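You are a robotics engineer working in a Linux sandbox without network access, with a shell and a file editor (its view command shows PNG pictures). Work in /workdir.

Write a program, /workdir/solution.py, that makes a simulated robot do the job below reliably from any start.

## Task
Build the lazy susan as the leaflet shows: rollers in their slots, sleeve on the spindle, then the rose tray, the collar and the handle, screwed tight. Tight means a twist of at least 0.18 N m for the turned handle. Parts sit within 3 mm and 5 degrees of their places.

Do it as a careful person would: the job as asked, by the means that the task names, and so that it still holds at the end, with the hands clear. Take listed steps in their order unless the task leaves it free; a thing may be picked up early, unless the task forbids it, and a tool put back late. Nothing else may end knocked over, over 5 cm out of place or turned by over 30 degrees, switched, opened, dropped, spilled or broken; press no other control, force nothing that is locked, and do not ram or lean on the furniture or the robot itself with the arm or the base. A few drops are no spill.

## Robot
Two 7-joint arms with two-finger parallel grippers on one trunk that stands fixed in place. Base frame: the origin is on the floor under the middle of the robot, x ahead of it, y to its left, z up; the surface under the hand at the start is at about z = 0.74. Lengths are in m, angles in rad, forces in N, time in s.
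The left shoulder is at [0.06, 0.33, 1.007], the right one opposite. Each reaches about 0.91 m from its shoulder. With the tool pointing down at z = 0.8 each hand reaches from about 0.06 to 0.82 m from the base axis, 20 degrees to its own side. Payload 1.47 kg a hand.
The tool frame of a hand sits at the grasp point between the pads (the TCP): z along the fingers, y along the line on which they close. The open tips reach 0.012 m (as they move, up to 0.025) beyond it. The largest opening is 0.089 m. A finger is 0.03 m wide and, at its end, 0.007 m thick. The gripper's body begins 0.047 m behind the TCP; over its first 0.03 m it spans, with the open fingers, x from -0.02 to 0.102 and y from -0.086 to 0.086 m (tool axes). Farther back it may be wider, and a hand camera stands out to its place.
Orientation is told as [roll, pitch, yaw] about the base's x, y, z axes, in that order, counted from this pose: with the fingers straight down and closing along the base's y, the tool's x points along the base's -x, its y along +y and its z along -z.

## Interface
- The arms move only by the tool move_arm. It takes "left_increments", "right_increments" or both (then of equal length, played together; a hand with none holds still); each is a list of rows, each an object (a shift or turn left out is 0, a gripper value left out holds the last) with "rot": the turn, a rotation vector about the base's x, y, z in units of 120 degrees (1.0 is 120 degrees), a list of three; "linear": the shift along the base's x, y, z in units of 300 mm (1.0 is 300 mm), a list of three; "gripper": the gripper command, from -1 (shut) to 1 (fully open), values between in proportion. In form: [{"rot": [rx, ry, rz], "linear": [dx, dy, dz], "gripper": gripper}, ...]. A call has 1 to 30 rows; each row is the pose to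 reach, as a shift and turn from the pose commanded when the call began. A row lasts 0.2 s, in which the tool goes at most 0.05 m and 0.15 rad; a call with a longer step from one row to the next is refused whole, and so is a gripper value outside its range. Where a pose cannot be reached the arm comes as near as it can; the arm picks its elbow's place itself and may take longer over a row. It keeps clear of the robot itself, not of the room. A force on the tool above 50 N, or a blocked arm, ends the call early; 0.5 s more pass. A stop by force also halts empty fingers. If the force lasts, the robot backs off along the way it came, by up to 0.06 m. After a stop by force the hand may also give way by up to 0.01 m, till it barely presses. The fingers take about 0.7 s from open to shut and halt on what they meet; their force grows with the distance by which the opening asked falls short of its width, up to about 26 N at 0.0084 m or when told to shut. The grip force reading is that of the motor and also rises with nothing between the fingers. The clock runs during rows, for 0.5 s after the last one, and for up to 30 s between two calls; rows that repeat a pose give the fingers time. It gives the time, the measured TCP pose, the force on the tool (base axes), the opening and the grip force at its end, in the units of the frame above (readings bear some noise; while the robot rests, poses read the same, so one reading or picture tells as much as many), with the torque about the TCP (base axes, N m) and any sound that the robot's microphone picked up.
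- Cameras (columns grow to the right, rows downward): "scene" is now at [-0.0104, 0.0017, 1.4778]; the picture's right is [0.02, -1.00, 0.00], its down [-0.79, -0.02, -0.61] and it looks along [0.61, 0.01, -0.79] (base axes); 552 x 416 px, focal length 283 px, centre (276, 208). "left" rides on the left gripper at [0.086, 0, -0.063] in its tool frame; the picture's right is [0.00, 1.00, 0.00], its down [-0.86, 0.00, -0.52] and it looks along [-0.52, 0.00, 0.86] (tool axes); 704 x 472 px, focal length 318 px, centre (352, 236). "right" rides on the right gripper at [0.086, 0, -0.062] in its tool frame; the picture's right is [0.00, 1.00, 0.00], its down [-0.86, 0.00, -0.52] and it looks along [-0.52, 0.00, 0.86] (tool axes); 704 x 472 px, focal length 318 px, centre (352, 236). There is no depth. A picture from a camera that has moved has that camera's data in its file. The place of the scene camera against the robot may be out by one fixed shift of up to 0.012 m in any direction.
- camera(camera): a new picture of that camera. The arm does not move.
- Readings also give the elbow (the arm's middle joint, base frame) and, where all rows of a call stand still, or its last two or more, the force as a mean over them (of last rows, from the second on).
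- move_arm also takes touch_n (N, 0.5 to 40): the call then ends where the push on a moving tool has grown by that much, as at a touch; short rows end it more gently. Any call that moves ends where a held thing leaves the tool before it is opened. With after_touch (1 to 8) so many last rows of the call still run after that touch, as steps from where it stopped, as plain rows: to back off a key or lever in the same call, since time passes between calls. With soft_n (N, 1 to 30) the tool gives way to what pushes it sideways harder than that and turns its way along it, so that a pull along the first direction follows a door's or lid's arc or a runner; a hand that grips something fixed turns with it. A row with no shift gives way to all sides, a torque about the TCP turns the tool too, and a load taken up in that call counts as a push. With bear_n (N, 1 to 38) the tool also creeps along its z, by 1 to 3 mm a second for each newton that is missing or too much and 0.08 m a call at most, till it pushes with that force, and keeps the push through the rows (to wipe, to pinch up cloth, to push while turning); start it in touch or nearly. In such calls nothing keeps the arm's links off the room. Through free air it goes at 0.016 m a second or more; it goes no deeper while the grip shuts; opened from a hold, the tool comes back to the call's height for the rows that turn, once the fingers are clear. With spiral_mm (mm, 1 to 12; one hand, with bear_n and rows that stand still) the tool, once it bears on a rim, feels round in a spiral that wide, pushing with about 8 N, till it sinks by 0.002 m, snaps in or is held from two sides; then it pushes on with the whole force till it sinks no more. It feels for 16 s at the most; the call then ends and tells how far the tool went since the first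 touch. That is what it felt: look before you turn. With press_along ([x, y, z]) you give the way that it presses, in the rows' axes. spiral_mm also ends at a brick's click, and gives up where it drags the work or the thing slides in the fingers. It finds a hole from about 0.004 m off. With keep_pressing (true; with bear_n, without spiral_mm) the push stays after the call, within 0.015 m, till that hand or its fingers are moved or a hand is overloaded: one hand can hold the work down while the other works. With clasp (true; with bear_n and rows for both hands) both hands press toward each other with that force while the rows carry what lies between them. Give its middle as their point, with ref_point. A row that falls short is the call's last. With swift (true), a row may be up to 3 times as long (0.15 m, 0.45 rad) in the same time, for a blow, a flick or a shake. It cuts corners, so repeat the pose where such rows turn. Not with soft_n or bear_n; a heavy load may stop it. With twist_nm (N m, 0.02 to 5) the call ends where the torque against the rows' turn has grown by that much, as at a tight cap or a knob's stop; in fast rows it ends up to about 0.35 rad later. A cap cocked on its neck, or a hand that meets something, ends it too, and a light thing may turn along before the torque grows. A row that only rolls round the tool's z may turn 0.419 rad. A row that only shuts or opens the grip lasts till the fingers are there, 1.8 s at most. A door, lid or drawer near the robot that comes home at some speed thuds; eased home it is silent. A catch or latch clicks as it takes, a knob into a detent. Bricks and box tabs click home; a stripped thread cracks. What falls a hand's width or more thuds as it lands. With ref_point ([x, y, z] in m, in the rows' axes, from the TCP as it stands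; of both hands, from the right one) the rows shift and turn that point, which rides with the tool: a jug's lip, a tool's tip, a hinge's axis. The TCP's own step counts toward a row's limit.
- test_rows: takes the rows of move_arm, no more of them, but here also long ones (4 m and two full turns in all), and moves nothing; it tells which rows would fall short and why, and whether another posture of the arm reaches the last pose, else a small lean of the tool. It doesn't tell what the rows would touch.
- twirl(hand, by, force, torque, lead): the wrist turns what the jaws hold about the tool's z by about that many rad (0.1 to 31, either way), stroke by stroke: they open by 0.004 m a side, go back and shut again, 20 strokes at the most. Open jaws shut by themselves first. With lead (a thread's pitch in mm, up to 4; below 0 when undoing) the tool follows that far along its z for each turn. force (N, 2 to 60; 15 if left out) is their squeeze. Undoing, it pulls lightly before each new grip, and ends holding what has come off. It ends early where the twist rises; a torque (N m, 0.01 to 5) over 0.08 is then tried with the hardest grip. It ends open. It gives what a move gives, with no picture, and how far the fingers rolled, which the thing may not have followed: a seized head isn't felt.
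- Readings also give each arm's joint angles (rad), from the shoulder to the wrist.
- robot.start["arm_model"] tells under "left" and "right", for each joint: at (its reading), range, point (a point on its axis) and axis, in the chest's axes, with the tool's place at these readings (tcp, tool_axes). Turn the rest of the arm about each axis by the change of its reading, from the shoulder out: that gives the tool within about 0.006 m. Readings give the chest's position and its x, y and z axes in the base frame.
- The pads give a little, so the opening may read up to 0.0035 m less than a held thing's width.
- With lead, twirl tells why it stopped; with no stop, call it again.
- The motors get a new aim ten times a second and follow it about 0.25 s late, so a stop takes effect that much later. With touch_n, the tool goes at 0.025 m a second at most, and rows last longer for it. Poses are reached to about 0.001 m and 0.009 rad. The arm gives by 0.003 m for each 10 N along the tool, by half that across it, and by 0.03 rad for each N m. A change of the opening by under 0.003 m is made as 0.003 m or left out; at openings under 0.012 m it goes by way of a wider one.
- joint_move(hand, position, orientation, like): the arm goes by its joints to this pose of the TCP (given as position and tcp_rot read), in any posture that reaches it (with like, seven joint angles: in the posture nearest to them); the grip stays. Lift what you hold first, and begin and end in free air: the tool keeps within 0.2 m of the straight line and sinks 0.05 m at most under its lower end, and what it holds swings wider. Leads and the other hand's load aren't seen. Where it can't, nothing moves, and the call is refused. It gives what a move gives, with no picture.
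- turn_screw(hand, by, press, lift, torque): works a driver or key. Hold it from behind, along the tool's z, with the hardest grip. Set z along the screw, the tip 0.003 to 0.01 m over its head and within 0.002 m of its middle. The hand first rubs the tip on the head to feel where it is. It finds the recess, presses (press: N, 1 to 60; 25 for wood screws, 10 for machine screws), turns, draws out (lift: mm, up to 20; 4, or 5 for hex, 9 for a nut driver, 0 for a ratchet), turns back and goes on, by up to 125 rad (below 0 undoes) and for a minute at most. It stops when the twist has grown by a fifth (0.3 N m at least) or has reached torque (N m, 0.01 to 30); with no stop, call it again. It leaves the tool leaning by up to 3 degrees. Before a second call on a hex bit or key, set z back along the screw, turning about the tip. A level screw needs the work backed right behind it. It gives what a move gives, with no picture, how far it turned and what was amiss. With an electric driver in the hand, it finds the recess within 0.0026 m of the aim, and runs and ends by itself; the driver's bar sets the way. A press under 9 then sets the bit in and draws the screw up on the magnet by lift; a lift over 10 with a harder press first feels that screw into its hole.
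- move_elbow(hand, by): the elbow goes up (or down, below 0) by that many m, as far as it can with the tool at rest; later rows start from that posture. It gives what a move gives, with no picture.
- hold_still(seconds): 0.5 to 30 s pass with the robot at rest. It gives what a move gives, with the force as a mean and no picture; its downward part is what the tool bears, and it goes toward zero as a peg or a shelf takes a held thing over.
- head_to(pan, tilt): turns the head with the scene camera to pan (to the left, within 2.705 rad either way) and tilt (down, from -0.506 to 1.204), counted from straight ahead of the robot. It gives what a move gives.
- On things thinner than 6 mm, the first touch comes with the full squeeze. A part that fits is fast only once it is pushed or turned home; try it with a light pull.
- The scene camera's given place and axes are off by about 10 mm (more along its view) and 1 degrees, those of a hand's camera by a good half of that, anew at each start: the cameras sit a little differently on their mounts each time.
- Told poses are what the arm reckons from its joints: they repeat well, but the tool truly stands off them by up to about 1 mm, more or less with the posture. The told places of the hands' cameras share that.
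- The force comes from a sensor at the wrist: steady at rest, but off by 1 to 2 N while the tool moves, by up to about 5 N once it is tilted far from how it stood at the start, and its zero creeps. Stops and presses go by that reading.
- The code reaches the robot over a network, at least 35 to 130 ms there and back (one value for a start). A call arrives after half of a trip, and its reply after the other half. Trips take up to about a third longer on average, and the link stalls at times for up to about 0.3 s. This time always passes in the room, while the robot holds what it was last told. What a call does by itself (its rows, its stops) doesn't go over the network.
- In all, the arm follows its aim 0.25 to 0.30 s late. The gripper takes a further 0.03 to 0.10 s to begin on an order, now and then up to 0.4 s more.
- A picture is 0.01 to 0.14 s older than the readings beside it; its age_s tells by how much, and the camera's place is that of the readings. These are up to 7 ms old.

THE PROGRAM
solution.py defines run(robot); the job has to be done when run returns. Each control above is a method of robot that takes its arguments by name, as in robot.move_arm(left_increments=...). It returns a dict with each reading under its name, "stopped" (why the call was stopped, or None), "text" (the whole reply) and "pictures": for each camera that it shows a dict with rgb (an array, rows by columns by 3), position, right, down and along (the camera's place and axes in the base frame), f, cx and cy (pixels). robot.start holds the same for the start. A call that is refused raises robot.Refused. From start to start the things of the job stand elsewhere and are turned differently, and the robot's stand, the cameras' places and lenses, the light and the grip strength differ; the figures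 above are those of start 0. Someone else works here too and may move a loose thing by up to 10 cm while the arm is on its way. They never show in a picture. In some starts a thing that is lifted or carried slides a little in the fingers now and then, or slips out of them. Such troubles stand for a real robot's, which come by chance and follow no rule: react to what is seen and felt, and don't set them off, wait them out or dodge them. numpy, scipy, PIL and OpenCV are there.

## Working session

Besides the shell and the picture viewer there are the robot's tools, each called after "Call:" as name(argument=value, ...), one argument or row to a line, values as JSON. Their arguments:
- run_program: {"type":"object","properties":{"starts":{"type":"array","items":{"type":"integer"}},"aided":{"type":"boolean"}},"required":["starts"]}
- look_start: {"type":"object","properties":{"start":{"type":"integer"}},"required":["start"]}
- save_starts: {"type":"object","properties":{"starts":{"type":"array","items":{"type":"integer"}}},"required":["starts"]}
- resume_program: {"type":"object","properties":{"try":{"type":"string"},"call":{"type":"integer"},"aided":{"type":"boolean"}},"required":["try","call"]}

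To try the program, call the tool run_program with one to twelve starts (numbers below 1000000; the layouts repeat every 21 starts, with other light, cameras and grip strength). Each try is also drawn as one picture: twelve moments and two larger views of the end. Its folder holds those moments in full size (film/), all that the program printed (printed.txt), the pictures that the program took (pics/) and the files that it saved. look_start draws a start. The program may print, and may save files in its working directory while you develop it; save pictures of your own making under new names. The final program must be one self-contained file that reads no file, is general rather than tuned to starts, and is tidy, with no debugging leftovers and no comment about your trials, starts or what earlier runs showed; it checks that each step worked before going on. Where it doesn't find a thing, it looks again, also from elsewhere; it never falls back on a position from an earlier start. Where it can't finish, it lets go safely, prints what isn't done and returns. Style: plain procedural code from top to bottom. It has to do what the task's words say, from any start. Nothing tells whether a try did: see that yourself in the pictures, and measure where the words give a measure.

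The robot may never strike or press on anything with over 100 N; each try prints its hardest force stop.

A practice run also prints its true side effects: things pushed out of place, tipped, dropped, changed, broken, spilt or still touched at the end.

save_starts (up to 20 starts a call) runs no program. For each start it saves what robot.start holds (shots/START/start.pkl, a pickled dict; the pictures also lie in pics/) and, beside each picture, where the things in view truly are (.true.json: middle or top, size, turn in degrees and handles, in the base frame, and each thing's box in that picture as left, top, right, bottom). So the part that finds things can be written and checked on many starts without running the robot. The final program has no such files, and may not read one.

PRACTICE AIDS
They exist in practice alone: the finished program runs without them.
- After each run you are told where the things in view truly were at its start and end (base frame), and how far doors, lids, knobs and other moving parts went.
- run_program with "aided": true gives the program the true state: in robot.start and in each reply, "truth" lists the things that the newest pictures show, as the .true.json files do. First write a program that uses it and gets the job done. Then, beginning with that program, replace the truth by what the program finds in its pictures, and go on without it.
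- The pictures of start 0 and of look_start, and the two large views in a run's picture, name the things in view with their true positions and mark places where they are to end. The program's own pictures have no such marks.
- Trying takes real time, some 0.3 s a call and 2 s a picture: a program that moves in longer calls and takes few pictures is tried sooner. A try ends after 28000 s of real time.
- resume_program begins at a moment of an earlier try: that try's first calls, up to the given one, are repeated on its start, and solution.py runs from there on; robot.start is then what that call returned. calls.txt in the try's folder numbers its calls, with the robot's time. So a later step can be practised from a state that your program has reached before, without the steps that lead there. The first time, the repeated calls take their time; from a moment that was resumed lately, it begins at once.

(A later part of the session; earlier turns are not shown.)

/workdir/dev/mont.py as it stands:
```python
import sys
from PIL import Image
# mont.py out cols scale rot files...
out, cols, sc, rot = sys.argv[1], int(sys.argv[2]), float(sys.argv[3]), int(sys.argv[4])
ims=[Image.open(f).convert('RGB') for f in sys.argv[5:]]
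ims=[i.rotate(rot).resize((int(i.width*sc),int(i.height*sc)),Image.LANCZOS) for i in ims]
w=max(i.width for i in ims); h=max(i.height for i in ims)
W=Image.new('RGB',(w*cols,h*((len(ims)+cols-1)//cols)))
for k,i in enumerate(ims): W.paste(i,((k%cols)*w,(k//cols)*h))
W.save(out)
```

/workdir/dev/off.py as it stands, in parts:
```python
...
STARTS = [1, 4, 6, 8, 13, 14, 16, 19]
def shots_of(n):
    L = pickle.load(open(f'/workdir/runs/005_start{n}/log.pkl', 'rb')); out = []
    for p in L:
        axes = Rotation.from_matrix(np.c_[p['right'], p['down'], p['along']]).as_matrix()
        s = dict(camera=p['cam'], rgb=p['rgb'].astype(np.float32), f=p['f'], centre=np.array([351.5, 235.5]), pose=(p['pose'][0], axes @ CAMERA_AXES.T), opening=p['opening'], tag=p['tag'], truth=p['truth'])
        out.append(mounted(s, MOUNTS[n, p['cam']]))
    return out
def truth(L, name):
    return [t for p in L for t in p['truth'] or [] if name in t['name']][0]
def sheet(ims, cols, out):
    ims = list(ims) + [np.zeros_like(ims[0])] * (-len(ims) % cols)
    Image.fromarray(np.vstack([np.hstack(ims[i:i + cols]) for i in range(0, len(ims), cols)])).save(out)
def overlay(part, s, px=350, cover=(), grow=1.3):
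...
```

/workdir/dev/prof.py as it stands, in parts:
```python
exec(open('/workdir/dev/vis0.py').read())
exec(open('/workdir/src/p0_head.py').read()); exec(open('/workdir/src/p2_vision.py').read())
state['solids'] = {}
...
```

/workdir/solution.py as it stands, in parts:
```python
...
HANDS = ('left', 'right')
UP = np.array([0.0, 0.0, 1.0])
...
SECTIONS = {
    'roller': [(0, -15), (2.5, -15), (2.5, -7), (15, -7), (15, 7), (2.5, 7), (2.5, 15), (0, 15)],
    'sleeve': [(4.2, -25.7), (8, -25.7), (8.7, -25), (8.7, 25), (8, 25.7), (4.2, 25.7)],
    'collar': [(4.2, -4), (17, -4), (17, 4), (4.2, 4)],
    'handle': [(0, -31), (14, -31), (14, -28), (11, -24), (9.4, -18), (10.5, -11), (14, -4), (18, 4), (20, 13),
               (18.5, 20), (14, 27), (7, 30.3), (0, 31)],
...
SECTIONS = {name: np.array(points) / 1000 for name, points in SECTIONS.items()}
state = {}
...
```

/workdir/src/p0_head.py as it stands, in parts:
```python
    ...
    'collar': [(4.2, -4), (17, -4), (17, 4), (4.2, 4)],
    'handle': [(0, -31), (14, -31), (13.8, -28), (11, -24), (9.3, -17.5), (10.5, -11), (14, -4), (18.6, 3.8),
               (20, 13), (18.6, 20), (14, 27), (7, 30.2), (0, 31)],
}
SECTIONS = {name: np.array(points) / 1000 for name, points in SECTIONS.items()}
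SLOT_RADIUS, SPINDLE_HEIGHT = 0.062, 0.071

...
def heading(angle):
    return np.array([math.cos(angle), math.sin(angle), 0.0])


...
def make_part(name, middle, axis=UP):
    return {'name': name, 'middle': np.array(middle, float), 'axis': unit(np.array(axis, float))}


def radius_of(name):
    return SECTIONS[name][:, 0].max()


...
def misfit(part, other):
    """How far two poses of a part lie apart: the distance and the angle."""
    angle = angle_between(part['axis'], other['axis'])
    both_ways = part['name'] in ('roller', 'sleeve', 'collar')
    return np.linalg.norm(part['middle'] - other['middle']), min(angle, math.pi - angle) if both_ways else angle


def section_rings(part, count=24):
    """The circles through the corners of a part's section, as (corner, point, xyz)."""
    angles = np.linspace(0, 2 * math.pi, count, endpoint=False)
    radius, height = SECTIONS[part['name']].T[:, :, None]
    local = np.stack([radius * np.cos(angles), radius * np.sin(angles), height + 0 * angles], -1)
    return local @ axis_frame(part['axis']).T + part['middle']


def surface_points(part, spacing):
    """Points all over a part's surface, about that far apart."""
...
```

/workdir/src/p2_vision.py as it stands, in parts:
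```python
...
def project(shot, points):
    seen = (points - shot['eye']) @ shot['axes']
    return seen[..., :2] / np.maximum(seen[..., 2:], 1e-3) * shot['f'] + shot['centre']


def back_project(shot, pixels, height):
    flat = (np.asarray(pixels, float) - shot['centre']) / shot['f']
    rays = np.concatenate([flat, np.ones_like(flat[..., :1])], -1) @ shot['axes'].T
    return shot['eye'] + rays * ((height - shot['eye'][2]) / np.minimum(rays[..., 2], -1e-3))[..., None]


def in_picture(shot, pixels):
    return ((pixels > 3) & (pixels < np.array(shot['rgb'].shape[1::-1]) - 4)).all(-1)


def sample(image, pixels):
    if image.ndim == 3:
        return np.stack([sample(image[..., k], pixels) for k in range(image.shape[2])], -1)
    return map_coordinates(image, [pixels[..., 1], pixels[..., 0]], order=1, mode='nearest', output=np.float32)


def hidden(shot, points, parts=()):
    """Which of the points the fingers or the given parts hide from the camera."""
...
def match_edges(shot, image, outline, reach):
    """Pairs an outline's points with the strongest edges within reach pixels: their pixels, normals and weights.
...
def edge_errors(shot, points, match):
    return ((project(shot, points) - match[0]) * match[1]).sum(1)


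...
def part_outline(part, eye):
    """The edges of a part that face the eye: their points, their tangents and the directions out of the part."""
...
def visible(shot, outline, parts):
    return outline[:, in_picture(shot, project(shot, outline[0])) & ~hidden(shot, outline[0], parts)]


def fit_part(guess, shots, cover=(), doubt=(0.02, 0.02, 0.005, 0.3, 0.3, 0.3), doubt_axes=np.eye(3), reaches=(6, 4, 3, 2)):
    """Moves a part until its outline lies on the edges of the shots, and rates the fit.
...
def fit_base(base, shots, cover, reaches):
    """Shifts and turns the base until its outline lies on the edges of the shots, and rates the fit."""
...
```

```bash
cd /workdir; cat > src/p3_find.py <<'EOF'


# ---------------------------------------------------------------- the map of heights

def map_cells(points):
    return np.clip(np.round((points[..., :2] - MAP_ORIGIN) / MAP_CELL).astype(int), 0, np.array(MAP_SHAPE) - 1)


def map_places():
    return MAP_ORIGIN + MAP_CELL * np.indices(MAP_SHAPE).transpose(1, 2, 0)


def height_at(heights, points):
    cells = map_cells(points)
    return heights[cells[..., 0], cells[..., 1]]


def over_table(points):
    offset = points[..., :2] - state['board']
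    return (offset[..., 0] > TABLE_FRONT - 0.03) & (offset[..., 0] < LEAFLET_FOOT + 0.02) & (abs(offset[..., 1]) < TABLE_SIDE + 0.03)


def spindle():
    return make_part('spindle', state['base']['middle'] + UP * SPINDLE_HEIGHT / 2)


def height_map(without=(), margin=0.003):
    """The top of everything on the table, widened by the margin, leaving out the parts of the given labels."""
    places = map_places()
    heights = np.full(MAP_SHAPE, TABLE_TOP, np.float32)
    heights[(abs(places - state['board']) < BOARD_HALF_SIZE).all(2)] = BOARD_TOP
    if 'rack' in state:
        heights[(abs(places - state['rack']) < RACK_HALF_SIZE).all(2)] = RACK_TOP
        heights[np.linalg.norm(places - state['rack'] - PEG_FROM_RACK, axis=2) < 0.008] = BOARD_TOP + 0.016
    heights = np.maximum(heights, TABLE_TOP + np.minimum(3 * (places[..., 0] - state['board'][0] - LEAFLET_FOOT), 0.28))
    for part in [state['base'], spindle()] + [part for label, part in state['parts'].items() if label not in without]:
        points = surface_points(part, 0.0014)
        np.maximum.at(heights, tuple(map_cells(points).T), points[:, 2])
    size = 2 * int(margin / MAP_CELL) + 1
    return cv2.dilate(heights, np.ones((size, size)))


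# ---------------------------------------------------------------- finding things

def tints(shot):
    """Lightness, redness and yellowness of every pixel, as logarithms."""
    red, green, blue = cv2.split(np.log(cv2.GaussianBlur(shot['rgb'], (0, 0), 0.8) + 2))
    return np.dstack([green, red - green, green - blue])


def colour_mask(shot, name):
    """The pixels that have the named thing's colour, judged against the grey of the table."""
    light, red, yellow = cv2.split(tints(shot) - state['grey'][shot['camera']])
    brass = (yellow - red > 0.3) & (red > -0.06) | (shot['rgb'][..., :2].min(2) > 235) & (yellow > 0.2)
    return {
        'board': (red > 0.13) & (yellow > 0.12) & (yellow - red < 0.2),
        'base': (red < 0.02) & (yellow - red > 0.18) & (yellow < 0.6),
        'rack': (light > 0.08) & (red > 0.06) & (yellow > 0.17) & ~brass,
        'tray': (light > 0.15) & (abs(red) < 0.13) & (yellow < 0.17) & (yellow - red < 0.15),
        'roller': (light < -0.35) & (abs(red) < 0.13) & (yellow < 0.2) & (yellow - red < 0.17),
        'handle': (red - 0.25 * light > 0.43) & (light < -0.3) & (yellow > 0.1) & (yellow - red < 0.15),
        'sleeve': brass,
        'collar': brass,
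    }[name].astype(np.float32)


def find_patch(shot, name, height, half_size):
    """Where a level disc (one half size) or rectangle (two) of the named colour lies best, and how well."""
    places = map_places()
    pixels = project(shot, np.dstack([places, np.full(MAP_SHAPE, height)]))
    seen = sample(colour_mask(shot, name), pixels) * in_picture(shot, pixels)
    reach = int((max(half_size) + 0.02) / MAP_CELL)
    offsets = abs(np.indices((2 * reach + 1, 2 * reach + 1)).transpose(1, 2, 0) - reach) * MAP_CELL
    outside = (offsets - half_size).max(2) if len(half_size) == 2 else np.linalg.norm(offsets, axis=2) - half_size[0]
    kernel = (outside < 0) - 2.0 * ((outside > 0) & (outside < 0.02))
    scores = cv2.filter2D(seen, -1, kernel / (outside < 0).sum(), borderType=cv2.BORDER_CONSTANT)
    if 'board' in state:
        scores *= over_table(places)
    return places[np.unravel_index(np.argmax(scores), MAP_SHAPE)], scores.max()


def find_base(shots, cover=()):
    """The base with the angle of its slots, from hand camera shots; None if they do not show it."""
    place, share = find_patch(shots[-1], 'base', BASE_TOP - 0.005, [radius_of('base')])
    if share < 0.2:
        return None
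    angles = np.linspace(0, 2 * math.pi, 180, endpoint=False)
    ring = np.array([*place, BASE_TOP]) + SLOT_RADIUS * np.array([heading(angle) for angle in angles])
    light = np.full((len(shots), len(angles)), np.nan)
    for row, shot in zip(light, shots):
        pixels = project(shot, ring)
        seen = in_picture(shot, pixels) & ~hidden(shot, ring, cover)
        row[seen] = sample(shot['rgb'][..., 1], pixels[seen])
    if np.isnan(light).all():
        return None
    shade = np.nan_to_num(np.nanmedian(light) - light).sum(0).reshape(3, -1).sum(0)
    angle = angles[np.argmax(gaussian_filter1d(shade, 4, mode='wrap'))]
    base = fit_base(dict(make_part('base', [*place, BASE_TOP]), angle=angle), shots, cover, (16, 10, 6, 4, 2, 2))
    return base if base['quality'] > 0.6 else None


def overlap(shot, mask, part):
    """How well the part's silhouette covers a patch of the mask, from 0 to 1."""
    rings = section_rings(part, 16)
    rings[..., 2] = np.maximum(rings[..., 2], part['floor'])
    rings = np.round(project(shot, rings)).astype(np.int32)
    low = np.maximum(rings.min((0, 1)) - 12, 0)
    high = np.maximum(rings.max((0, 1)) + 12, 0)
    window = mask[low[1]:high[1], low[0]:high[0]]
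    if not window.size:
        return 0.0
    drawn = np.zeros(window.shape, np.float32)
    for pair in zip(rings, rings[1:]):
        cv2.fillConvexPoly(drawn, cv2.convexHull(np.vstack(pair) - low), 1)
    return (drawn * window).sum() / max(np.maximum(drawn, window * cv2.dilate(drawn, np.ones((13, 13)))).sum(), 1)


def small_part_guesses(name, shots, heights):
    """Poses at rest that would explain the patches of the part's colour, the likeliest of each patch."""
    masks = [cv2.morphologyEx(colour_mask(shot, name), cv2.MORPH_OPEN, np.ones((3, 3))) for shot in shots]
    guesses = []
    for shot, mask in zip(shots, masks):
        _, _, sizes, centres = cv2.connectedComponentsWithStats(mask.astype(np.uint8))
        for size, centre in zip(sizes[1:, cv2.CC_STAT_AREA], centres[1:]):
            place = back_project(shot, centre, BOARD_TOP + 0.01)
            area = size * ((place - shot['eye']) @ shot['axes'][:, 2] / shot['f']) ** 2
            if not over_table(place) or not 0.0001 < area < 0.004:
                continue
            options = []
            for (tilt, height), floor in itertools.product(RESTS[name], np.arange(TABLE_TOP, 0.825, 0.01)):
                top = float(height_at(heights, back_project(shot, centre, floor + max(height, 0.005))))
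                if abs(top - floor) <= 0.005:
                    middle = np.append(back_project(shot, centre, top + max(height, 0.005))[:2], top + height)
                    turns = np.arange(0, (1 if tilt == 90 else 2) * math.pi, 0.26) if tilt else [0]
                    axes = [heading(turn) * math.sin(math.radians(tilt)) + UP * math.cos(math.radians(tilt)) for turn in turns]
                    options += [dict(make_part(name, middle, axis), floor=top + 0.001) for axis in axes]
            for option in options:
                option['overlap'] = np.mean([overlap(other, its, option) for other, its in zip(shots, masks)])
            guesses += sorted(options, key=lambda option: -option['overlap'])[:2]
    return sorted((guess for guess in guesses if guess['overlap'] > 0.25), key=lambda guess: -guess['overlap'])


def find_parts(name, shots, labels):
    """The parts of a name that hand camera shots show, best first, apart from those known under other labels."""
    others = [part for label, part in state['parts'].items() if label not in labels]
    if name == 'tray':
        middles = [[*find_patch(shots[-1], name, height, [radius_of(name)])[0], height] for height in (0.765, 0.8)]
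        fits = [fit_part(make_part(name, middle), shots, doubt=(0.05, 0.05, 0.02, 0.3, 0.3, 0.3),
                         reaches=(24, 16, 10, 6, 4, 3, 2)) for middle in middles]
    else:
        guesses = small_part_guesses(name, shots, height_map(labels, margin=0))
        guesses = [guess for guess in guesses if all(misfit(guess, other)[0] > 0.013 for other in others)]
        fits = [fit_part(guess, shots, reaches=(8, 6, 4, 3, 2)) for guess in guesses[:6 * len(labels)]]
    found = []
    for fit in sorted(fits, key=lambda fit: -fit['quality'] - fit.get('overlap', 0)):
        if fit['quality'] > 0.5 and all(misfit(fit, other)[0] > 0.013 for other in found):
            found.append(fit)
    return found
EOF
cat > dev/t3.py <<'EOF'
exec(open('/workdir/dev/off.py').read())
def setup(n):
    L = shots_of(n)
    state['board'] = np.array(truth(L, 'board')['centre'][:2]); state['parts'] = {}; state.pop('rack', None)
    for h in HANDS:
        v = []
        for s in L:
            if s['camera'] == h and s['tag'] == 'base':
                X = np.array([[state['board'][0] - x, state['board'][1] + y, 0.74] for x in np.linspace(0.18, 0.3, 8) for y in np.linspace(-0.25, 0.25, 20)])
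                uv = project(s, X); k = in_picture(s, uv) & ~hidden(s, X)
                v.append(sample(tints(s), uv[k]))
        state['grey'][h] = np.median(np.vstack(v), 0)
    state['base'] = find_base([s for s in L if s['tag'] == 'base' and s['camera'] == 'left'][:1])
    state['rack'] = find_patch([s for s in L if s['tag'] == 'roller'][0], 'rack', RACK_TOP, RACK_HALF_SIZE)[0]
    return L
if __name__ == '__main__':
  ims = []
  for n in STARTS:
    L = setup(n)
    t = truth(L, 'green base')
    R = sorted({tuple(q['centre']) for s in L for q in s['truth'] if 'roller' in q['name']})
    if 'base' in sys.argv:
        print(n, 'rack', state['rack'] - np.mean(R, 0)[:2], state['rack'] - state['board'])
        for s in L:
            if s['tag'] in ('base', 'roller'):
                b = find_base([s])
                print('   ', None if b is None else (((b['middle'][:2] - t['centre'][:2]) * 1000).round(1), round((math.degrees(b['angle']) - t['yaw'] - 90 + 60) % 120 - 60, 1), b['quality'].round(2)), end='')
        print()
    for name in sys.argv[1:]:
        if name == 'base': continue
        S = [s for s in L if s['tag'] == name]
        S = [S[0], S[-1]]
        t0 = time.time(); F = find_parts(name, S, [name] * (3 if name == 'roller' else 1)); t1 = time.time() - t0
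        t = truth(L, name)
        print(n, name, round(t1, 1), 'true', t['yaw'], t['tilt'], [(((f['middle'] - (t['centre'] if name != 'roller' else min(R, key=lambda r: np.linalg.norm(r - f['middle'])))) * 1000).round(1), round(math.degrees(math.atan2(f['axis'][1], f['axis'][0]))), round(math.degrees(math.acos(f['axis'][2])), 1), round(float(f['quality']), 2), round(float(f.get('overlap', 0)), 2)) for f in F])
        if F: ims += [overlay(F[0], s) for s in S]
  if ims: sheet(ims, 4, 'v/a.png')
EOF
python3 dev/t3.py base handle 2>&1 | sed 's/array//g; s/np.float64//g'
```

```text
1 rack [0.    0.001] [-0.02  -0.199]
    (([-0.1,  0.5]), 0.0, np.float32(1.0))    (([0.1, 0.4]), -0.0, np.float32(1.0))    (([0.2, 0.6]), -0.0, np.float32(0.97))    (([0.1, 0.4]), -0.0, np.float32(1.0))    (([-0.3,  0.3]), -0.0, np.float32(0.97))    (([-0.5,  0.6]), -0.0, np.float32(1.0))    (([-1. ,  0.5]), -0.0, np.float32(1.0))    (([-0.9, -0.1]), -0.0, np.float32(1.0))    (([-1.2, -0.2]), 0.0, np.float32(0.99))    (([-1.4,  1.4]), -0.0, np.float32(1.0))    (([-1. ,  0.5]), -0.0, np.float32(1.0))    (([-1.8,  0.6]), -0.1, np.float32(0.97))    None    None
1 handle 0.4 true -37.0 91 [(([-0.3,  0.3,  0.2]), -121, 91.3, 0.73, 0.82)]
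4 rack [-0.001  0.   ] [-0.016 -0.2  ]
    (([ 0.1, -0.4]), 0.2, np.float32(1.0))    (([-0. , -0.3]), 0.1, np.float32(1.0))    (([ 0.2, -0.6]), 0.1, np.float32(0.96))    (([ 0.2, -0.6]), 0.1, np.float32(1.0))    (([ 0.1, -0.6]), 0.2, np.float32(0.98))    (([ 0.2, -0.7]), 0.1, np.float32(0.99))    (([-0.1, -1.1]), 0.3, np.float32(1.0))    (([-0.3, -1. ]), 0.3, np.float32(1.0))    (([-0.4, -1.2]), 0.3, np.float32(0.99))    (([-0.4, -0.5]), 0.3, np.float32(1.0))    (([-0.3, -0.3]), 0.3, np.float32(1.0))    (([-0.7, -0.4]), 0.3, np.float32(0.96))    None    None
4 handle 0.3 true -125.0 91 [(([ 0.4, -0.5,  0.8]), -126, 90.9, 0.7, 0.77)]
6 rack [-0.004   0.0007] [-0.021 -0.2  ]
    (([ 0. , -0.2]), -0.4, np.float32(1.0))    (([ 0.3, -0.1]), -0.4, np.float32(0.99))    (([0.3, 0.1]), -0.4, np.float32(0.98))    (([ 0.2, -0. ]), -0.4, np.float32(1.0))    (([0.3, 0. ]), -0.4, np.float32(0.98))    (([0.3, 0.3]), -0.4, np.float32(0.99))    (([-0.2,  1.1]), -0.3, np.float32(1.0))    (([-0.3,  1. ]), -0.3, np.float32(1.0))    (([-0.1,  0.9]), -0.3, np.float32(0.98))    (([-0.1,  1. ]), -0.3, np.float32(1.0))    (([-0.1,  1.1]), -0.3, np.float32(1.0))    (([0.1, 0.8]), -0.4, np.float32(0.98))    None    None
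6 handle 0.4 true 91.0 0 [(([1.9, 1.3, 0.8]), -168, 13.5, 0.71, 0.88)]
8 rack [0.    0.001] [-0.02  -0.199]
    (([-0.3,  0. ]), -0.0, np.float32(1.0))    (([0.2, 0.4]), 0.1, np.float32(1.0))    (([0.3, 0.6]), 0.1, np.float32(0.97))    (([0.1, 0.5]), 0.0, np.float32(0.99))    (([0.2, 0.2]), 0.1, np.float32(0.97))    (([-0.1,  0.2]), -0.0, np.float32(1.0))    (([-0.1,  0.6]), 0.2, np.float32(1.0))    (([-0.3,  0.5]), 0.2, np.float32(1.0))    (([-0.5,  0.4]), 0.2, np.float32(0.99))    (([0.1, 0.6]), 0.2, np.float32(1.0))    (([-0.1,  0.7]), 0.2, np.float32(1.0))    (([-0.1,  1. ]), 0.2, np.float32(0.97))    None    None
8 handle 0.4 true -62.0 66 [(([0.6, 0.5, 0.5]), 93, 73.9, 0.74, 0.82)]
13 rack [-0.001 -0.001] [-0.021 -0.201]
    (([0.1, 0.1]), -0.4, np.float32(1.0))    (([-0.1,  0.1]), -0.4, np.float32(1.0))    (([0.2, 0.2]), -0.4, np.float32(0.97))    (([0.2, 0.2]), -0.4, np.float32(1.0))    (([0.1, 0.4]), -0.4, np.float32(1.0))    (([0.4, 0.1]), -0.5, np.float32(0.98))    (([ 0.4, -0.2]), -0.4, np.float32(1.0))    (([ 0.3, -0.1]), -0.4, np.float32(1.0))    (([ 0.6, -0.1]), -0.4, np.float32(1.0))    (([ 0.1, -0.1]), -0.4, np.float32(1.0))    (([ 0.4, -0.2]), -0.4, np.float32(1.0))    (([ 0.2, -0.4]), -0.4, np.float32(0.98))    (([ 0.7, -0.4]), -0.5, np.float32(1.0))    None
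13 handle 0.4 true 90.0 0 [(([2.7, 0.3, 0. ]), -168, 14.5, 0.65, 0.88)]
14 rack [-0.005   0.0003] [-0.02 -0.2 ]
    (([-0.1, -0.4]), 0.3, np.float32(1.0))    (([-0.1, -0.3]), 0.3, np.float32(1.0))    (([ 0. , -0.1]), 0.4, np.float32(1.0))    (([-0.1, -0.3]), 0.3, np.float32(1.0))    (([-0.2, -0.4]), 0.3, np.float32(0.98))    (([-0.3, -0. ]), 0.3, np.float32(1.0))    (([ 0.1, -1.1]), 0.2, np.float32(1.0))    (([-0.4, -1.1]), 0.3, np.float32(1.0))    (([-0.2, -1.3]), 0.3, np.float32(0.99))    (([-0.3, -1. ]), 0.3, np.float32(1.0))    (([-0.1, -0.9]), 0.2, np.float32(1.0))    (([-0.4, -0.8]), 0.3, np.float32(1.0))    (([-0. , -0.7]), 0.3, np.float32(1.0))    None
14 handle 0.3 true -164.0 76 [(([-0.1, -0.8, -0.1]), 44, 81.0, 0.79, 0.89)]
16 rack [-0.004   0.0003] [-0.023 -0.2  ]
    (([ 0. , -0.1]), 0.1, np.float32(1.0))    (([-0.1, -0.2]), 0.1, np.float32(1.0))    (([-0.4, -0.3]), 0.1, np.float32(1.0))    (([ 0. , -0.1]), 0.1, np.float32(1.0))    (([-0.3, -0.3]), 0.1, np.float32(1.0))    (([-0.3, -0.2]), 0.1, np.float32(1.0))    (([ 0.8, -0.2]), 0.1, np.float32(1.0))    (([ 0.5, -0.7]), 0.1, np.float32(1.0))    (([ 0.4, -0.7]), 0.1, np.float32(1.0))    (([ 0.2, -0.1]), 0.1, np.float32(1.0))    (([ 0.3, -0.3]), 0.1, np.float32(1.0))    (([-0.4, -0.6]), 0.1, np.float32(0.99))    (([ 0.6, -0.2]), 0.2, np.float32(0.96))    None
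16 handle 0.4 true 14.0 84 [(([-0.6,  0.1, -2.3]), -166, 77.9, 0.67, 0.79)]
19 rack [-0.001 -0.001] [-0.02  -0.201]
    (([ 0.5, -0.7]), 0.0, np.float32(1.0))    (([ 0.6, -0.6]), -0.1, np.float32(1.0))    (([ 0.2, -0.3]), -0.0, np.float32(1.0))    (([ 0.5, -0.7]), -0.1, np.float32(1.0))    (([ 0. , -1.2]), 0.0, np.float32(0.99))    (([-0.6, -0.9]), 0.0, np.float32(1.0))    (([-0.6,  0.2]), 0.1, np.float32(1.0))    (([-0.3,  0.2]), 0.0, np.float32(1.0))    (([0.1, 0. ]), -0.0, np.float32(0.99))    (([-0.7,  0.1]), -0.0, np.float32(1.0))    (([-0.3,  0.2]), 0.1, np.float32(1.0))    (([-0.4, -0.3]), -0.0, np.float32(0.96))    (([-0.5,  0.4]), 0.0, np.float32(1.0))    None
19 handle 0.4 true 90.0 0 [(([1.8, 0.8, 0.5]), -148, 9.2, 0.82, 0.87)]
```

View /workdir/v/a.png

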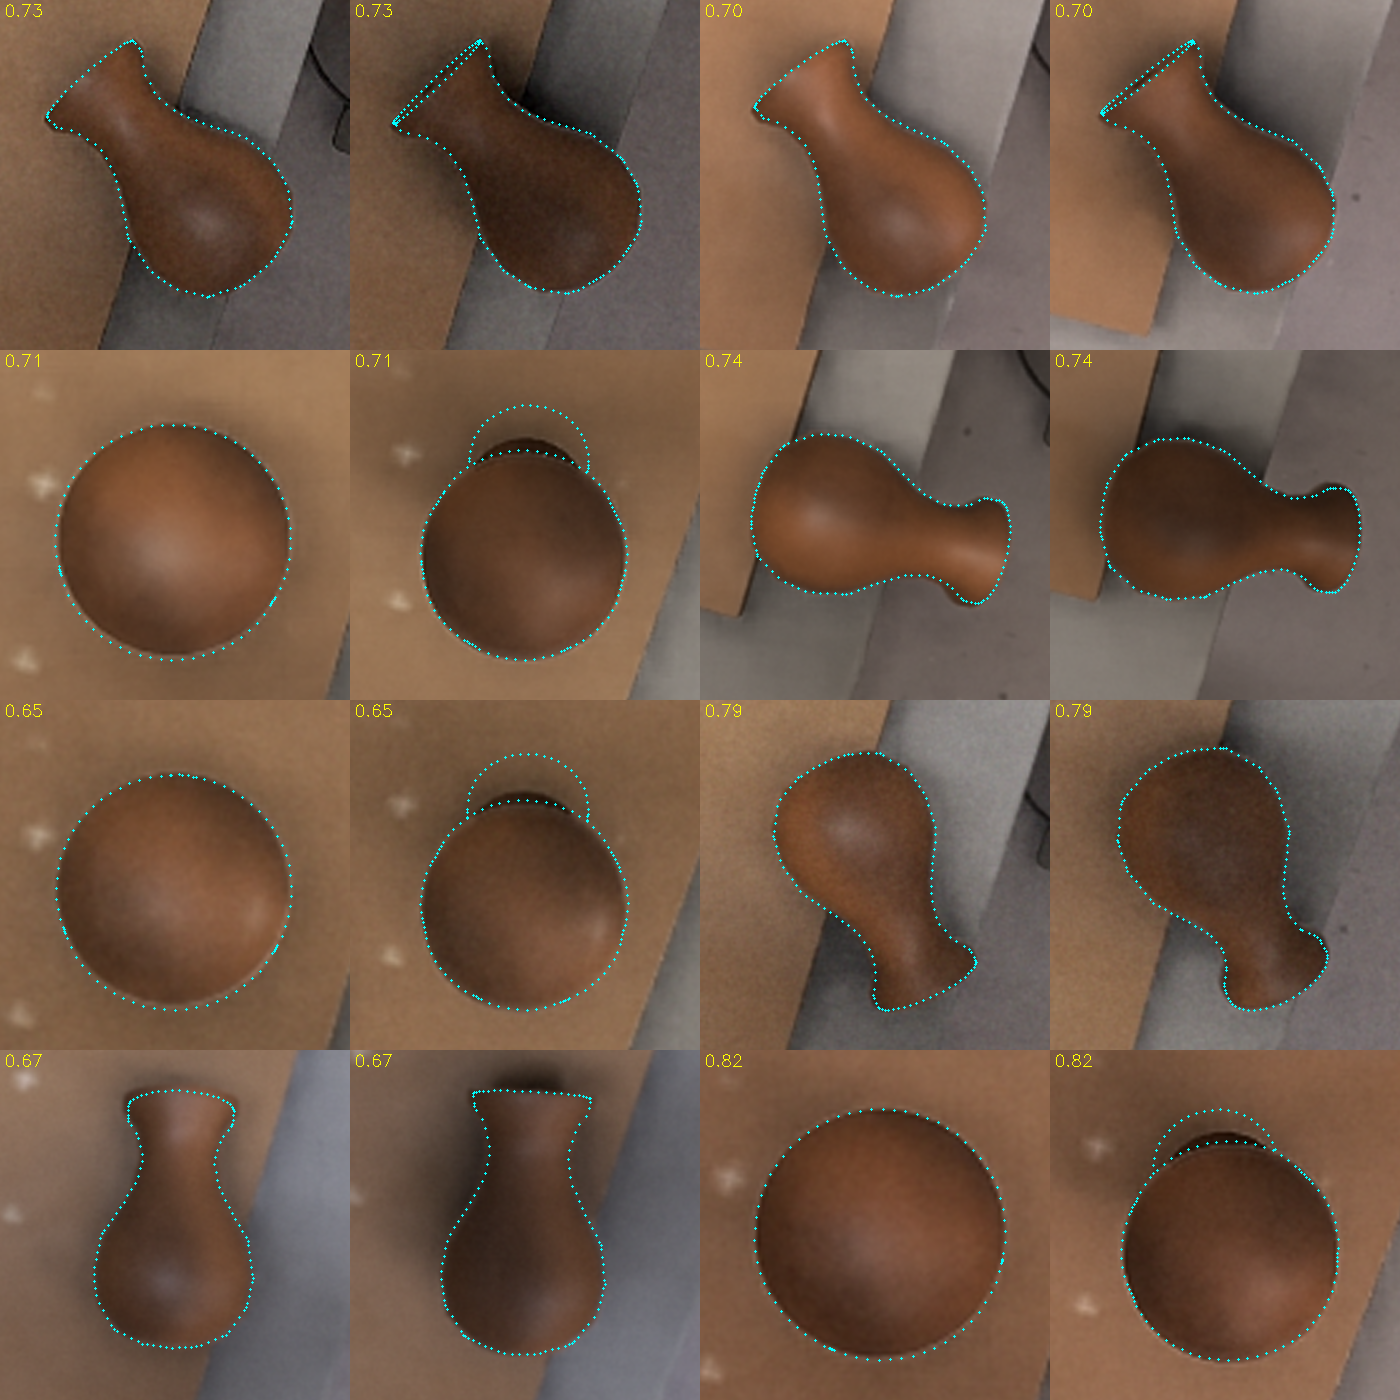

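```bash
cd /workdir; cat > dev/t4.py <<'EOF'
exec(open('/workdir/dev/t3.py').read().split("if __name__")[0])
name = 'handle'
SECTIONS[name] = np.array([(0,-31),(14.3,-31),(14,-28),(11.5,-24.5),(9.8,-21),(9.3,-17),(10.2,-12),(12.5,-7),(15.8,-2),(18.5,3.5),(19.7,8.5),(19.9,13),(19.4,17),(17.7,21.5),(14.3,26),(10,29),(5,30.6),(0,31)])/1000
D = []
for n in STARTS:
    L = setup(n); t = truth(L, name)
    S = [s for s in L if s['tag'] == name]
    p = find_parts(name, S, [name])[0]; p.pop('floor')
    if t['tilt'] == 0: p = make_part(name, t['centre'])
    V = [s for s in L if s['camera'] == 'right' and s['tag'] != 'fingers' and np.linalg.norm(s['eye'] - p['middle']) < 0.3 and (lambda uv: in_picture(s, uv).all())(project(s, section_rings(p).reshape(-1, 3))) and not hidden(s, section_rings(p, 6).reshape(-1, 3)).any()]
    D.append([n, p, V, t])
for it in range(7):
    rows = []
    for d in D:
        n, p, V, t = d
        p = d[1] = fit_part(p, V, doubt=(0.02, 0.02, 0.005) + ((1e-4,) * 3 if t['tilt'] == 0 else (0.3,) * 3), reaches=(4, 3, 2))
        if it == 6: print(n, len(V), ((p['middle'] - t['centre']) * 1000).round(1), round(math.degrees(math.acos(p['axis'][2])), 1), t['tilt'], p['quality'])
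        for s in V:
            O = visible(s, part_outline(p, s['eye']), [p]); O = O[:, O[0, :, 2] > 0.749]
            m = match_edges(s, s['rgb'], O, 3); e = edge_errors(s, O[0], m)
            loc = O[0] - p['middle']; h = loc @ p['axis']; rv = loc - h[:, None] * p['axis']; r = np.linalg.norm(rv, axis=1); rv /= r[:, None]
            jr = (edge_errors(s, O[0] + 1e-5 * rv, m) - e) / 1e-2; jh = (edge_errors(s, O[0] + 1e-5 * p['axis'], m) - e) / 1e-2
            rows.append(np.c_[r * 1000, h * 1000, jr, jh, e, m[2]])
    rows = np.vstack(rows); sec = SECTIONS[name] * 1000; K = len(sec)
    seg = np.diff(sec, axis=0); u = np.clip((((rows[:, None, :2] - sec[:-1]) * seg).sum(2) / (seg ** 2).sum(1)), 0, 1)
    k = np.argmin(np.linalg.norm(rows[:, None, :2] - sec[:-1] - u[..., None] * seg, axis=2), 1); u = u[np.arange(len(k)), k]
    J = np.zeros((len(rows), K, 2)); J[np.arange(len(k)), k] = rows[:, 2:4] * (1 - u)[:, None]; J[np.arange(len(k)), k + 1] = rows[:, 2:4] * u[:, None]
    J = J.reshape(len(rows), -1); w = rows[:, 5] / (1 + (rows[:, 4] / 0.6) ** 2)
    reg = np.full((K, 2), 3.0); reg[[0, -1], 0] = 1e9; reg[2:-5, 1] = 1e4; reg[[0, 1], 1] = 1e9
    dx = -np.linalg.solve(J.T @ (J * w[:, None]) + np.diag(reg.ravel()), J.T @ (w * rows[:, 4])).reshape(K, 2)
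    SECTIONS[name] = (sec + dx) / 1000; SECTIONS[name][[0, -1], 0] = 0; state['solids'] = {}
    print(np.median(abs(rows[:, 4])).round(2), [tuple(x) for x in (sec + dx).round(1).tolist()])
sheet([overlay(d[1], s) for d in D[1:5] for s in d[2][-6:][:4]], 4, 'v/a.png')
EOF
python3 dev/t4.py
```

```text
0.58 [(0.0, -31.0), (14.5, -31.0), (14.2, -28.0), (11.7, -24.5), (10.1, -21.0), (9.7, -17.0), (10.4, -12.0), (12.4, -7.0), (15.3, -2.0), (18.4, 3.5), (19.5, 8.5), (19.7, 13.0), (19.3, 17.0), (17.8, 21.6), (14.3, 25.9), (10.4, 29.0), (5.0, 30.5), (-0.0, 30.8)]
0.44 [(-0.0, -31.0), (14.6, -31.0), (14.3, -28.0), (11.8, -24.5), (10.3, -21.0), (9.9, -17.0), (10.5, -12.0), (12.3, -7.0), (15.0, -2.0), (18.2, 3.5), (19.4, 8.5), (19.6, 13.0), (19.2, 17.0), (18.0, 21.5), (14.4, 25.8), (10.7, 28.9), (5.0, 30.4), (-0.0, 30.7)]
0.36 [(0.0, -31.0), (14.7, -31.0), (14.4, -28.0), (11.9, -24.5), (10.4, -21.0), (10.0, -17.0), (10.6, -12.0), (12.2, -7.0), (14.9, -2.0), (18.1, 3.5), (19.3, 8.5), (19.6, 13.0), (19.2, 17.0), (18.1, 21.4), (14.5, 25.8), (10.9, 28.8), (5.1, 30.4), (-0.0, 30.6)]
0.33 [(-0.0, -31.0), (14.7, -31.0), (14.5, -28.0), (12.0, -24.5), (10.5, -21.0), (10.0, -17.0), (10.7, -12.0), (12.2, -7.0), (14.8, -2.0), (18.0, 3.5), (19.2, 8.5), (19.6, 13.0), (19.2, 17.0), (18.2, 21.3), (14.6, 25.7), (11.1, 28.8), (5.3, 30.3), (-0.0, 30.6)]
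0.32 [(0.0, -31.0), (14.8, -31.0), (14.5, -28.0), (12.0, -24.5), (10.5, -21.0), (10.0, -17.0), (10.8, -12.0), (12.2, -7.0), (14.7, -2.0), (18.0, 3.5), (19.2, 8.5), (19.6, 13.0), (19.2, 17.0), (18.3, 21.3), (14.7, 25.7), (11.2, 28.8), (5.4, 30.3), (-0.0, 30.6)]
0.31 [(-0.0, -31.0), (14.8, -31.0), (14.6, -28.0), (12.0, -24.5), (10.6, -21.0), (10.0, -17.0), (10.8, -12.0), (12.1, -7.0), (14.7, -2.0), (17.9, 3.5), (19.2, 8.5), (19.6, 13.0), (19.2, 17.0), (18.3, 21.3), (14.8, 25.7), (11.3, 28.7), (5.5, 30.3), (-0.0, 30.6)]
1 4 [-0.2  0.3 -0.1] 91.5 91 0.91351223
4 4 [ 0.4 -0.5  1.1] 91.1 91 0.8989898
6 2 [-0.5  0.7  0.4] 0.0 0 0.98214287
8 3 [0.7 0.4 0.5] 67.3 66 0.8682489
13 7 [-0.1 -0.1 -0.1] 0.0 0 0.88866925
14 6 [ 0.3 -0.6  0.4] 76.7 76 0.8684853
16 5 [0.5 0.4 0.4] 83.3 84 0.78594553
19 5 [0.3 0.  0.4] 0.0 0 0.9721022
0.3 [(-0.0, -31.0), (14.8, -31.0), (14.6, -28.0), (12.0, -24.5), (10.6, -21.0), (10.0, -17.0), (10.8, -12.0), (12.1, -7.0), (14.7, -2.0), (17.9, 3.5), (19.2, 8.5), (19.6, 13.0), (19.2, 17.0), (18.4, 21.3), (14.8, 25.7), (11.5, 28.6), (5.6, 30.3), (-0.0, 30.6)]
```

View /workdir/v/a.png

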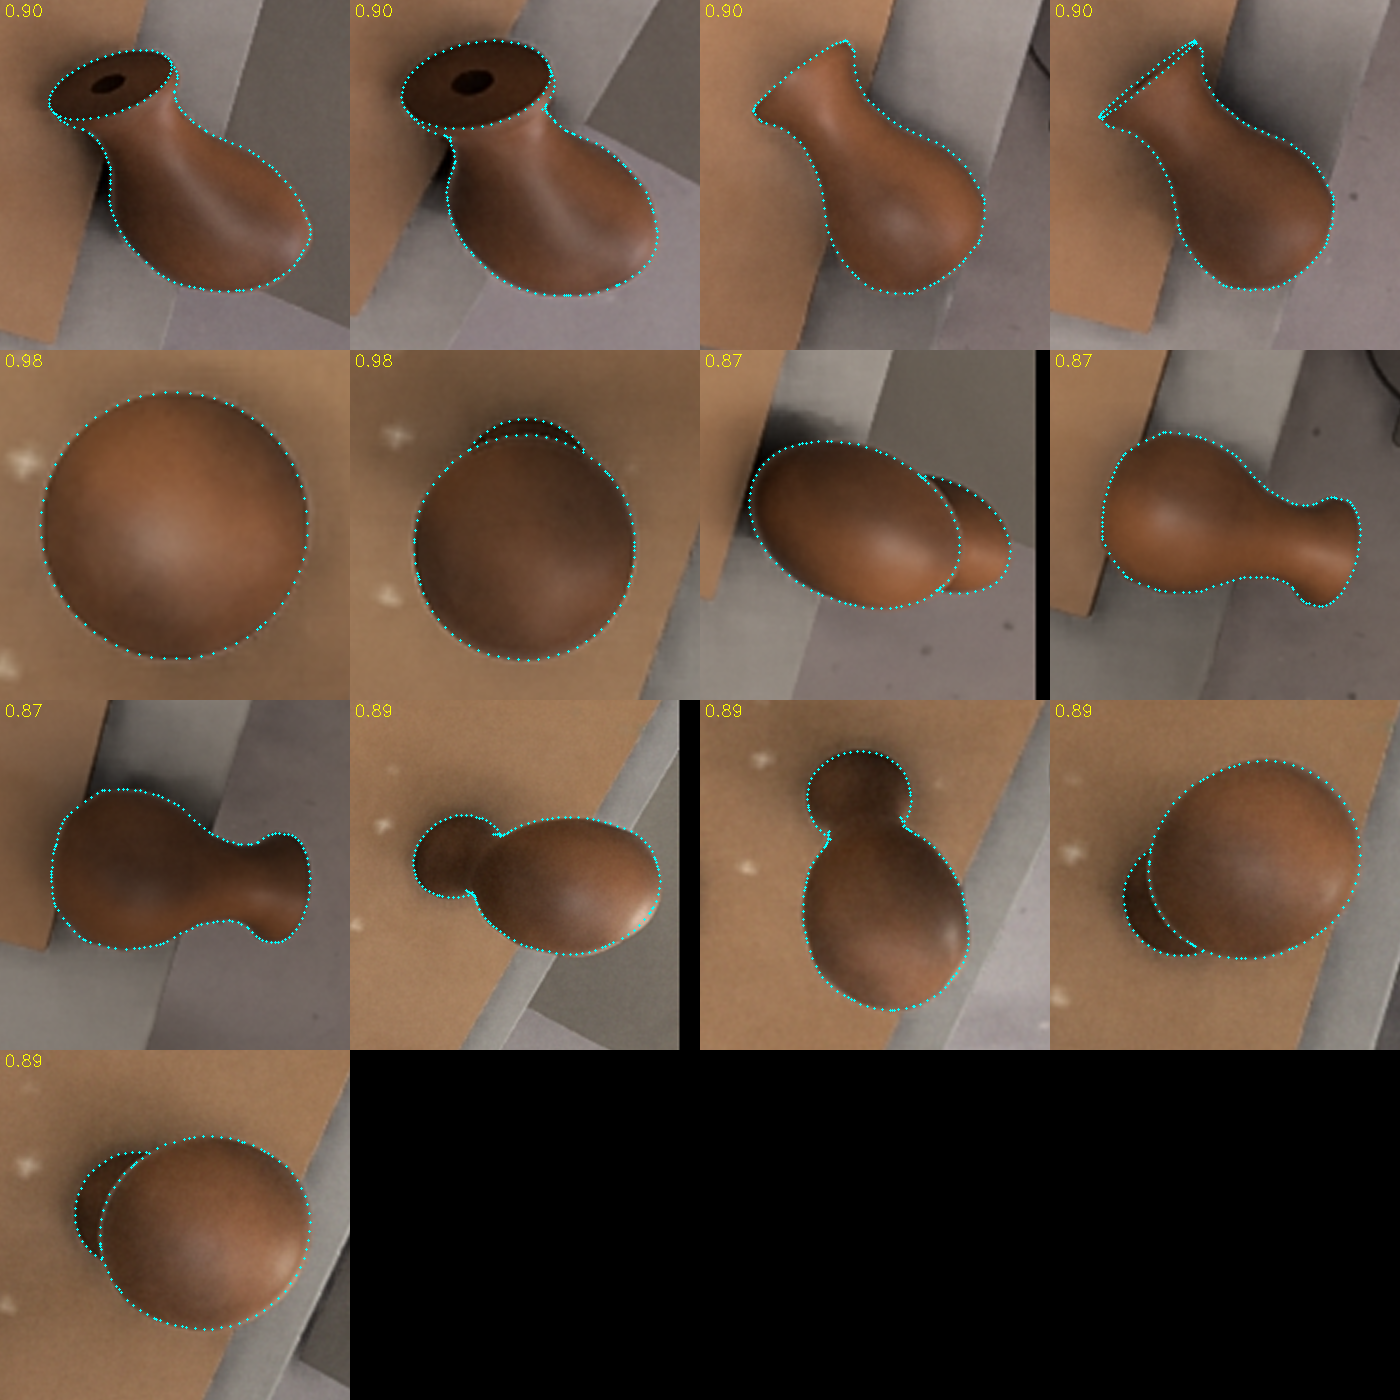

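```bash
cd /workdir; python3 - <<'EOF'
s=open('src/p0_head.py').read()
a=s.index("    'handle': [(0, -31)"); b=s.index("}\nSECTIONS = {name")
s=s[:a]+"""    'handle': [(0, -31), (14.9, -31), (14.6, -28), (12, -24.5), (10.6, -21), (10, -17), (10.8, -12), (12.1, -7),
               (14.7, -2), (17.9, 3.5), (19.2, 8.5), (19.6, 13), (19.2, 17), (18.4, 21.3), (14.8, 25.7), (11.5, 28.6),
               (5.6, 30.3), (0, 30.6)],
"""+s[b:]
open('src/p0_head.py','w').write(s)
EOF
for k in handle roller sleeve collar tray; do python3 dev/t3.py $k 2>&1 | sed 's/array//g; s/np.float64//g'; cp v/a.png v/$k.png; done; python3 dev/mont.py v/b.png 2 0.7 0 v/roller.png v/sleeve.png v/collar.png v/tray.png
```

```text
1 handle 0.5 true -37.0 91 [(([-0.4,  0.2, -0.3]), -120, 91.1, 0.89, 0.83)]
4 handle 0.3 true -125.0 91 [(([ 0.2, -0.5,  0.1]), -126, 90.5, 0.89, 0.77)]
6 handle 0.5 true 91.0 0 [(([-0.2,  0.5,  0.2]), 152, 1.7, 0.98, 0.9)]
8 handle 0.4 true -62.0 66 [(([ 0.4,  0.5, -0.3]), 92, 68.0, 0.91, 0.81)]
13 handle 0.4 true 90.0 0 [(([-0.1, -0.7, -0.4]), 76, 2.7, 0.9, 0.89)]
14 handle 0.4 true -164.0 76 [(([-0.1, -0.7, -0.4]), 43, 77.3, 0.94, 0.89)]
16 handle 0.5 true 14.0 84 [(([ 0.4,  0.4, -0.1]), -166, 82.0, 0.82, 0.78)]
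19 handle 0.5 true 90.0 0 [(([0.5, 0.5, 0.8]), -99, 2.0, 0.97, 0.87)]
1 roller 1.0 true 180.0 90 [(([-0.2,  1.5,  5.4]), 90, 87.0, 0.73, 0.61), (([-1.5,  0.5,  1.4]), 86, 87.7, 0.67, 0.49), (([-0. , -0.8,  1.5]), 90, 96.1, 0.69, 0.45), (([-1.8,  1.4, 14.8]), 91, 92.1, 0.59, 0.39)]
4 roller 0.9 true -179.0 90 [(([-1. ,  0.3,  2.9]), 91, 86.6, 0.67, 0.67), (([ 0.2, -1.4,  0.7]), 92, 96.0, 0.65, 0.6), (([-2.9, -0.4,  3.2]), 87, 91.7, 0.6, 0.54)]
6 roller 0.8 true -179.0 90 [(([0.1, 1.2, 5. ]), 90, 87.2, 0.68, 0.64), (([-0.1, -0. ,  1.9]), 91, 95.5, 0.74, 0.58), (([-2.3, -0. , 12.4]), 84, 89.2, 0.56, 0.52), (([-13.3,   1.5,   0.1]), 91, 88.1, 0.51, 0.27)]
8 roller 0.9 true -180.0 90 [(([0.8, 1.2, 5.4]), 90, 86.2, 0.69, 0.62), (([-1. , -0.4,  7. ]), 90, 95.8, 0.69, 0.41), (([-0.6,  1.2,  2.5]), 88, 85.2, 0.58, 0.51)]
13 roller 0.7 true 180.0 90 [(([-2.8, -0.1,  3.8]), 88, 87.3, 0.74, 0.61), (([-1.4,  0.6,  5.1]), 89, 87.1, 0.7, 0.64), (([0.4, 1. , 5.9]), 90, 86.6, 0.71, 0.64)]
14 roller 0.9 true -179.0 90 [(([0.1, 0.5, 5.4]), 91, 86.3, 0.69, 0.63), (([ 0.5, -1.8,  0.8]), 92, 94.9, 0.59, 0.41), (([-1.5, -0.3, 14.6]), 92, 94.2, 0.57, 0.39), (([   4.7, -195.6,  -28.1]), 157, 94.7, 0.54, 0.37)]
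16 roller 0.7 true -180.0 90 [(([1.4, 1.3, 5.4]), 90, 88.5, 0.66, 0.67), (([-0.6,  0.8,  4.9]), 90, 88.7, 0.66, 0.65), (([-2.8,  1. ,  4.1]), 91, 89.2, 0.55, 0.6)]
19 roller 0.9 true -180.0 90 [(([0. , 0.8, 6.3]), 90, 88.8, 0.74, 0.64), (([-1.7,  1.1,  5.9]), 90, 88.7, 0.71, 0.6), (([-3.1, -0.6,  4.2]), 91, 97.5, 0.68, 0.55), (([  23.7, -237. ,  -15.7]), -90, 40.5, 0.51, 0.36)]
1 sleeve 0.3 true -11.0 0 [(([ 0.8,  0.1, -0.7]), -154, 1.0, 0.73, 0.7)]
4 sleeve 0.3 true 80.0 0 [(([-0. ,  0.1, -0.5]), 177, 1.1, 0.72, 0.72)]
6 sleeve 0.3 true 14.0 0 [(([ 0.7,  1. , -1. ]), -161, 2.1, 0.72, 0.76)]
8 sleeve 0.3 true -14.0 0 [(([ 0.2,  1. , -0.6]), -150, 1.0, 0.66, 0.67)]
13 sleeve 0.3 true -73.0 0 [(([-0.2, -0.9, -0.5]), 27, 1.7, 0.74, 0.79)]
14 sleeve 0.3 true -60.0 0 [(([ 1.3, -0.3,  0.2]), 174, 1.2, 0.69, 0.69), (([-189.6, -140.4,  -17.5]), 1, 91.2, 0.57, 0.3)]
16 sleeve 0.3 true -158.0 0 [(([-0.6, -0.5, -1.7]), -56, 0.1, 0.8, 0.73)]
19 sleeve 0.3 true -135.0 0 [(([ 0.5,  0.5, -1.3]), 171, 0.7, 0.71, 0.71)]
1 collar 0.2 true -2.0 0 [(([-0.2,  0.3, -1.7]), -39, 1.7, 0.99, 0.92)]
4 collar 0.3 true -104.0 0 [(([-0.1, -0.3, -1.1]), 99, 3.7, 1.0, 0.95)]
6 collar 0.2 true 157.0 0 [(([-0.3,  0.8, -1. ]), -108, 2.0, 0.96, 0.82)]
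8 collar 0.2 true -41.0 0 [(([-0.1,  0.4, -0.3]), 8, 2.7, 0.99, 0.92)]
13 collar 0.3 true 90.0 0 [(([ 0.2,  0.1, -0.8]), 149, 2.5, 1.0, 0.94)]
14 collar 0.3 true -44.0 0 [(([-0.2, -0.9, -0.6]), -100, 3.0, 0.99, 0.93)]
16 collar 0.3 true -80.0 0 [(([-0.3, -0.4, -1.3]), 61, 1.5, 0.98, 0.96)]
19 collar 0.3 true -6.0 0 [(([-0.6,  0.2, -1.2]), -77, 1.6, 0.98, 0.94)]
1 tray 0.6 true -133.0 0 [(([ 0.3,  0.6, -1.1]), 160, 0.2, 0.93, 0.0)]
4 tray 0.6 true 6.0 0 [(([-0.2,  0.4, -1. ]), 116, 0.2, 0.96, 0.0)]
6 tray 0.4 true -167.0 0 [(([ 0.2, -0.4, -0.7]), 147, 0.3, 0.93, 0.0)]
8 tray 0.5 true -168.0 0 [(([ 0. ,  0.1, -1.5]), -161, 0.2, 0.85, 0.0)]
13 tray 0.5 true -69.0 0 [(([ 0.2,  0.2, -1.1]), 148, 0.2, 0.95, 0.0)]
14 tray 0.5 true 3.0 0 [(([-0.5,  0.3, -0.6]), 151, 0.3, 0.92, 0.0)]
16 tray 0.5 true -92.0 0 [(([ 0.1, -0.1, -1.2]), 137, 0.1, 0.93, 0.0)]
19 tray 0.5 true 90.0 0 [(([ 1.1, -0.1, -0.5]), 144, 0.2, 0.9, 0.0)]
```

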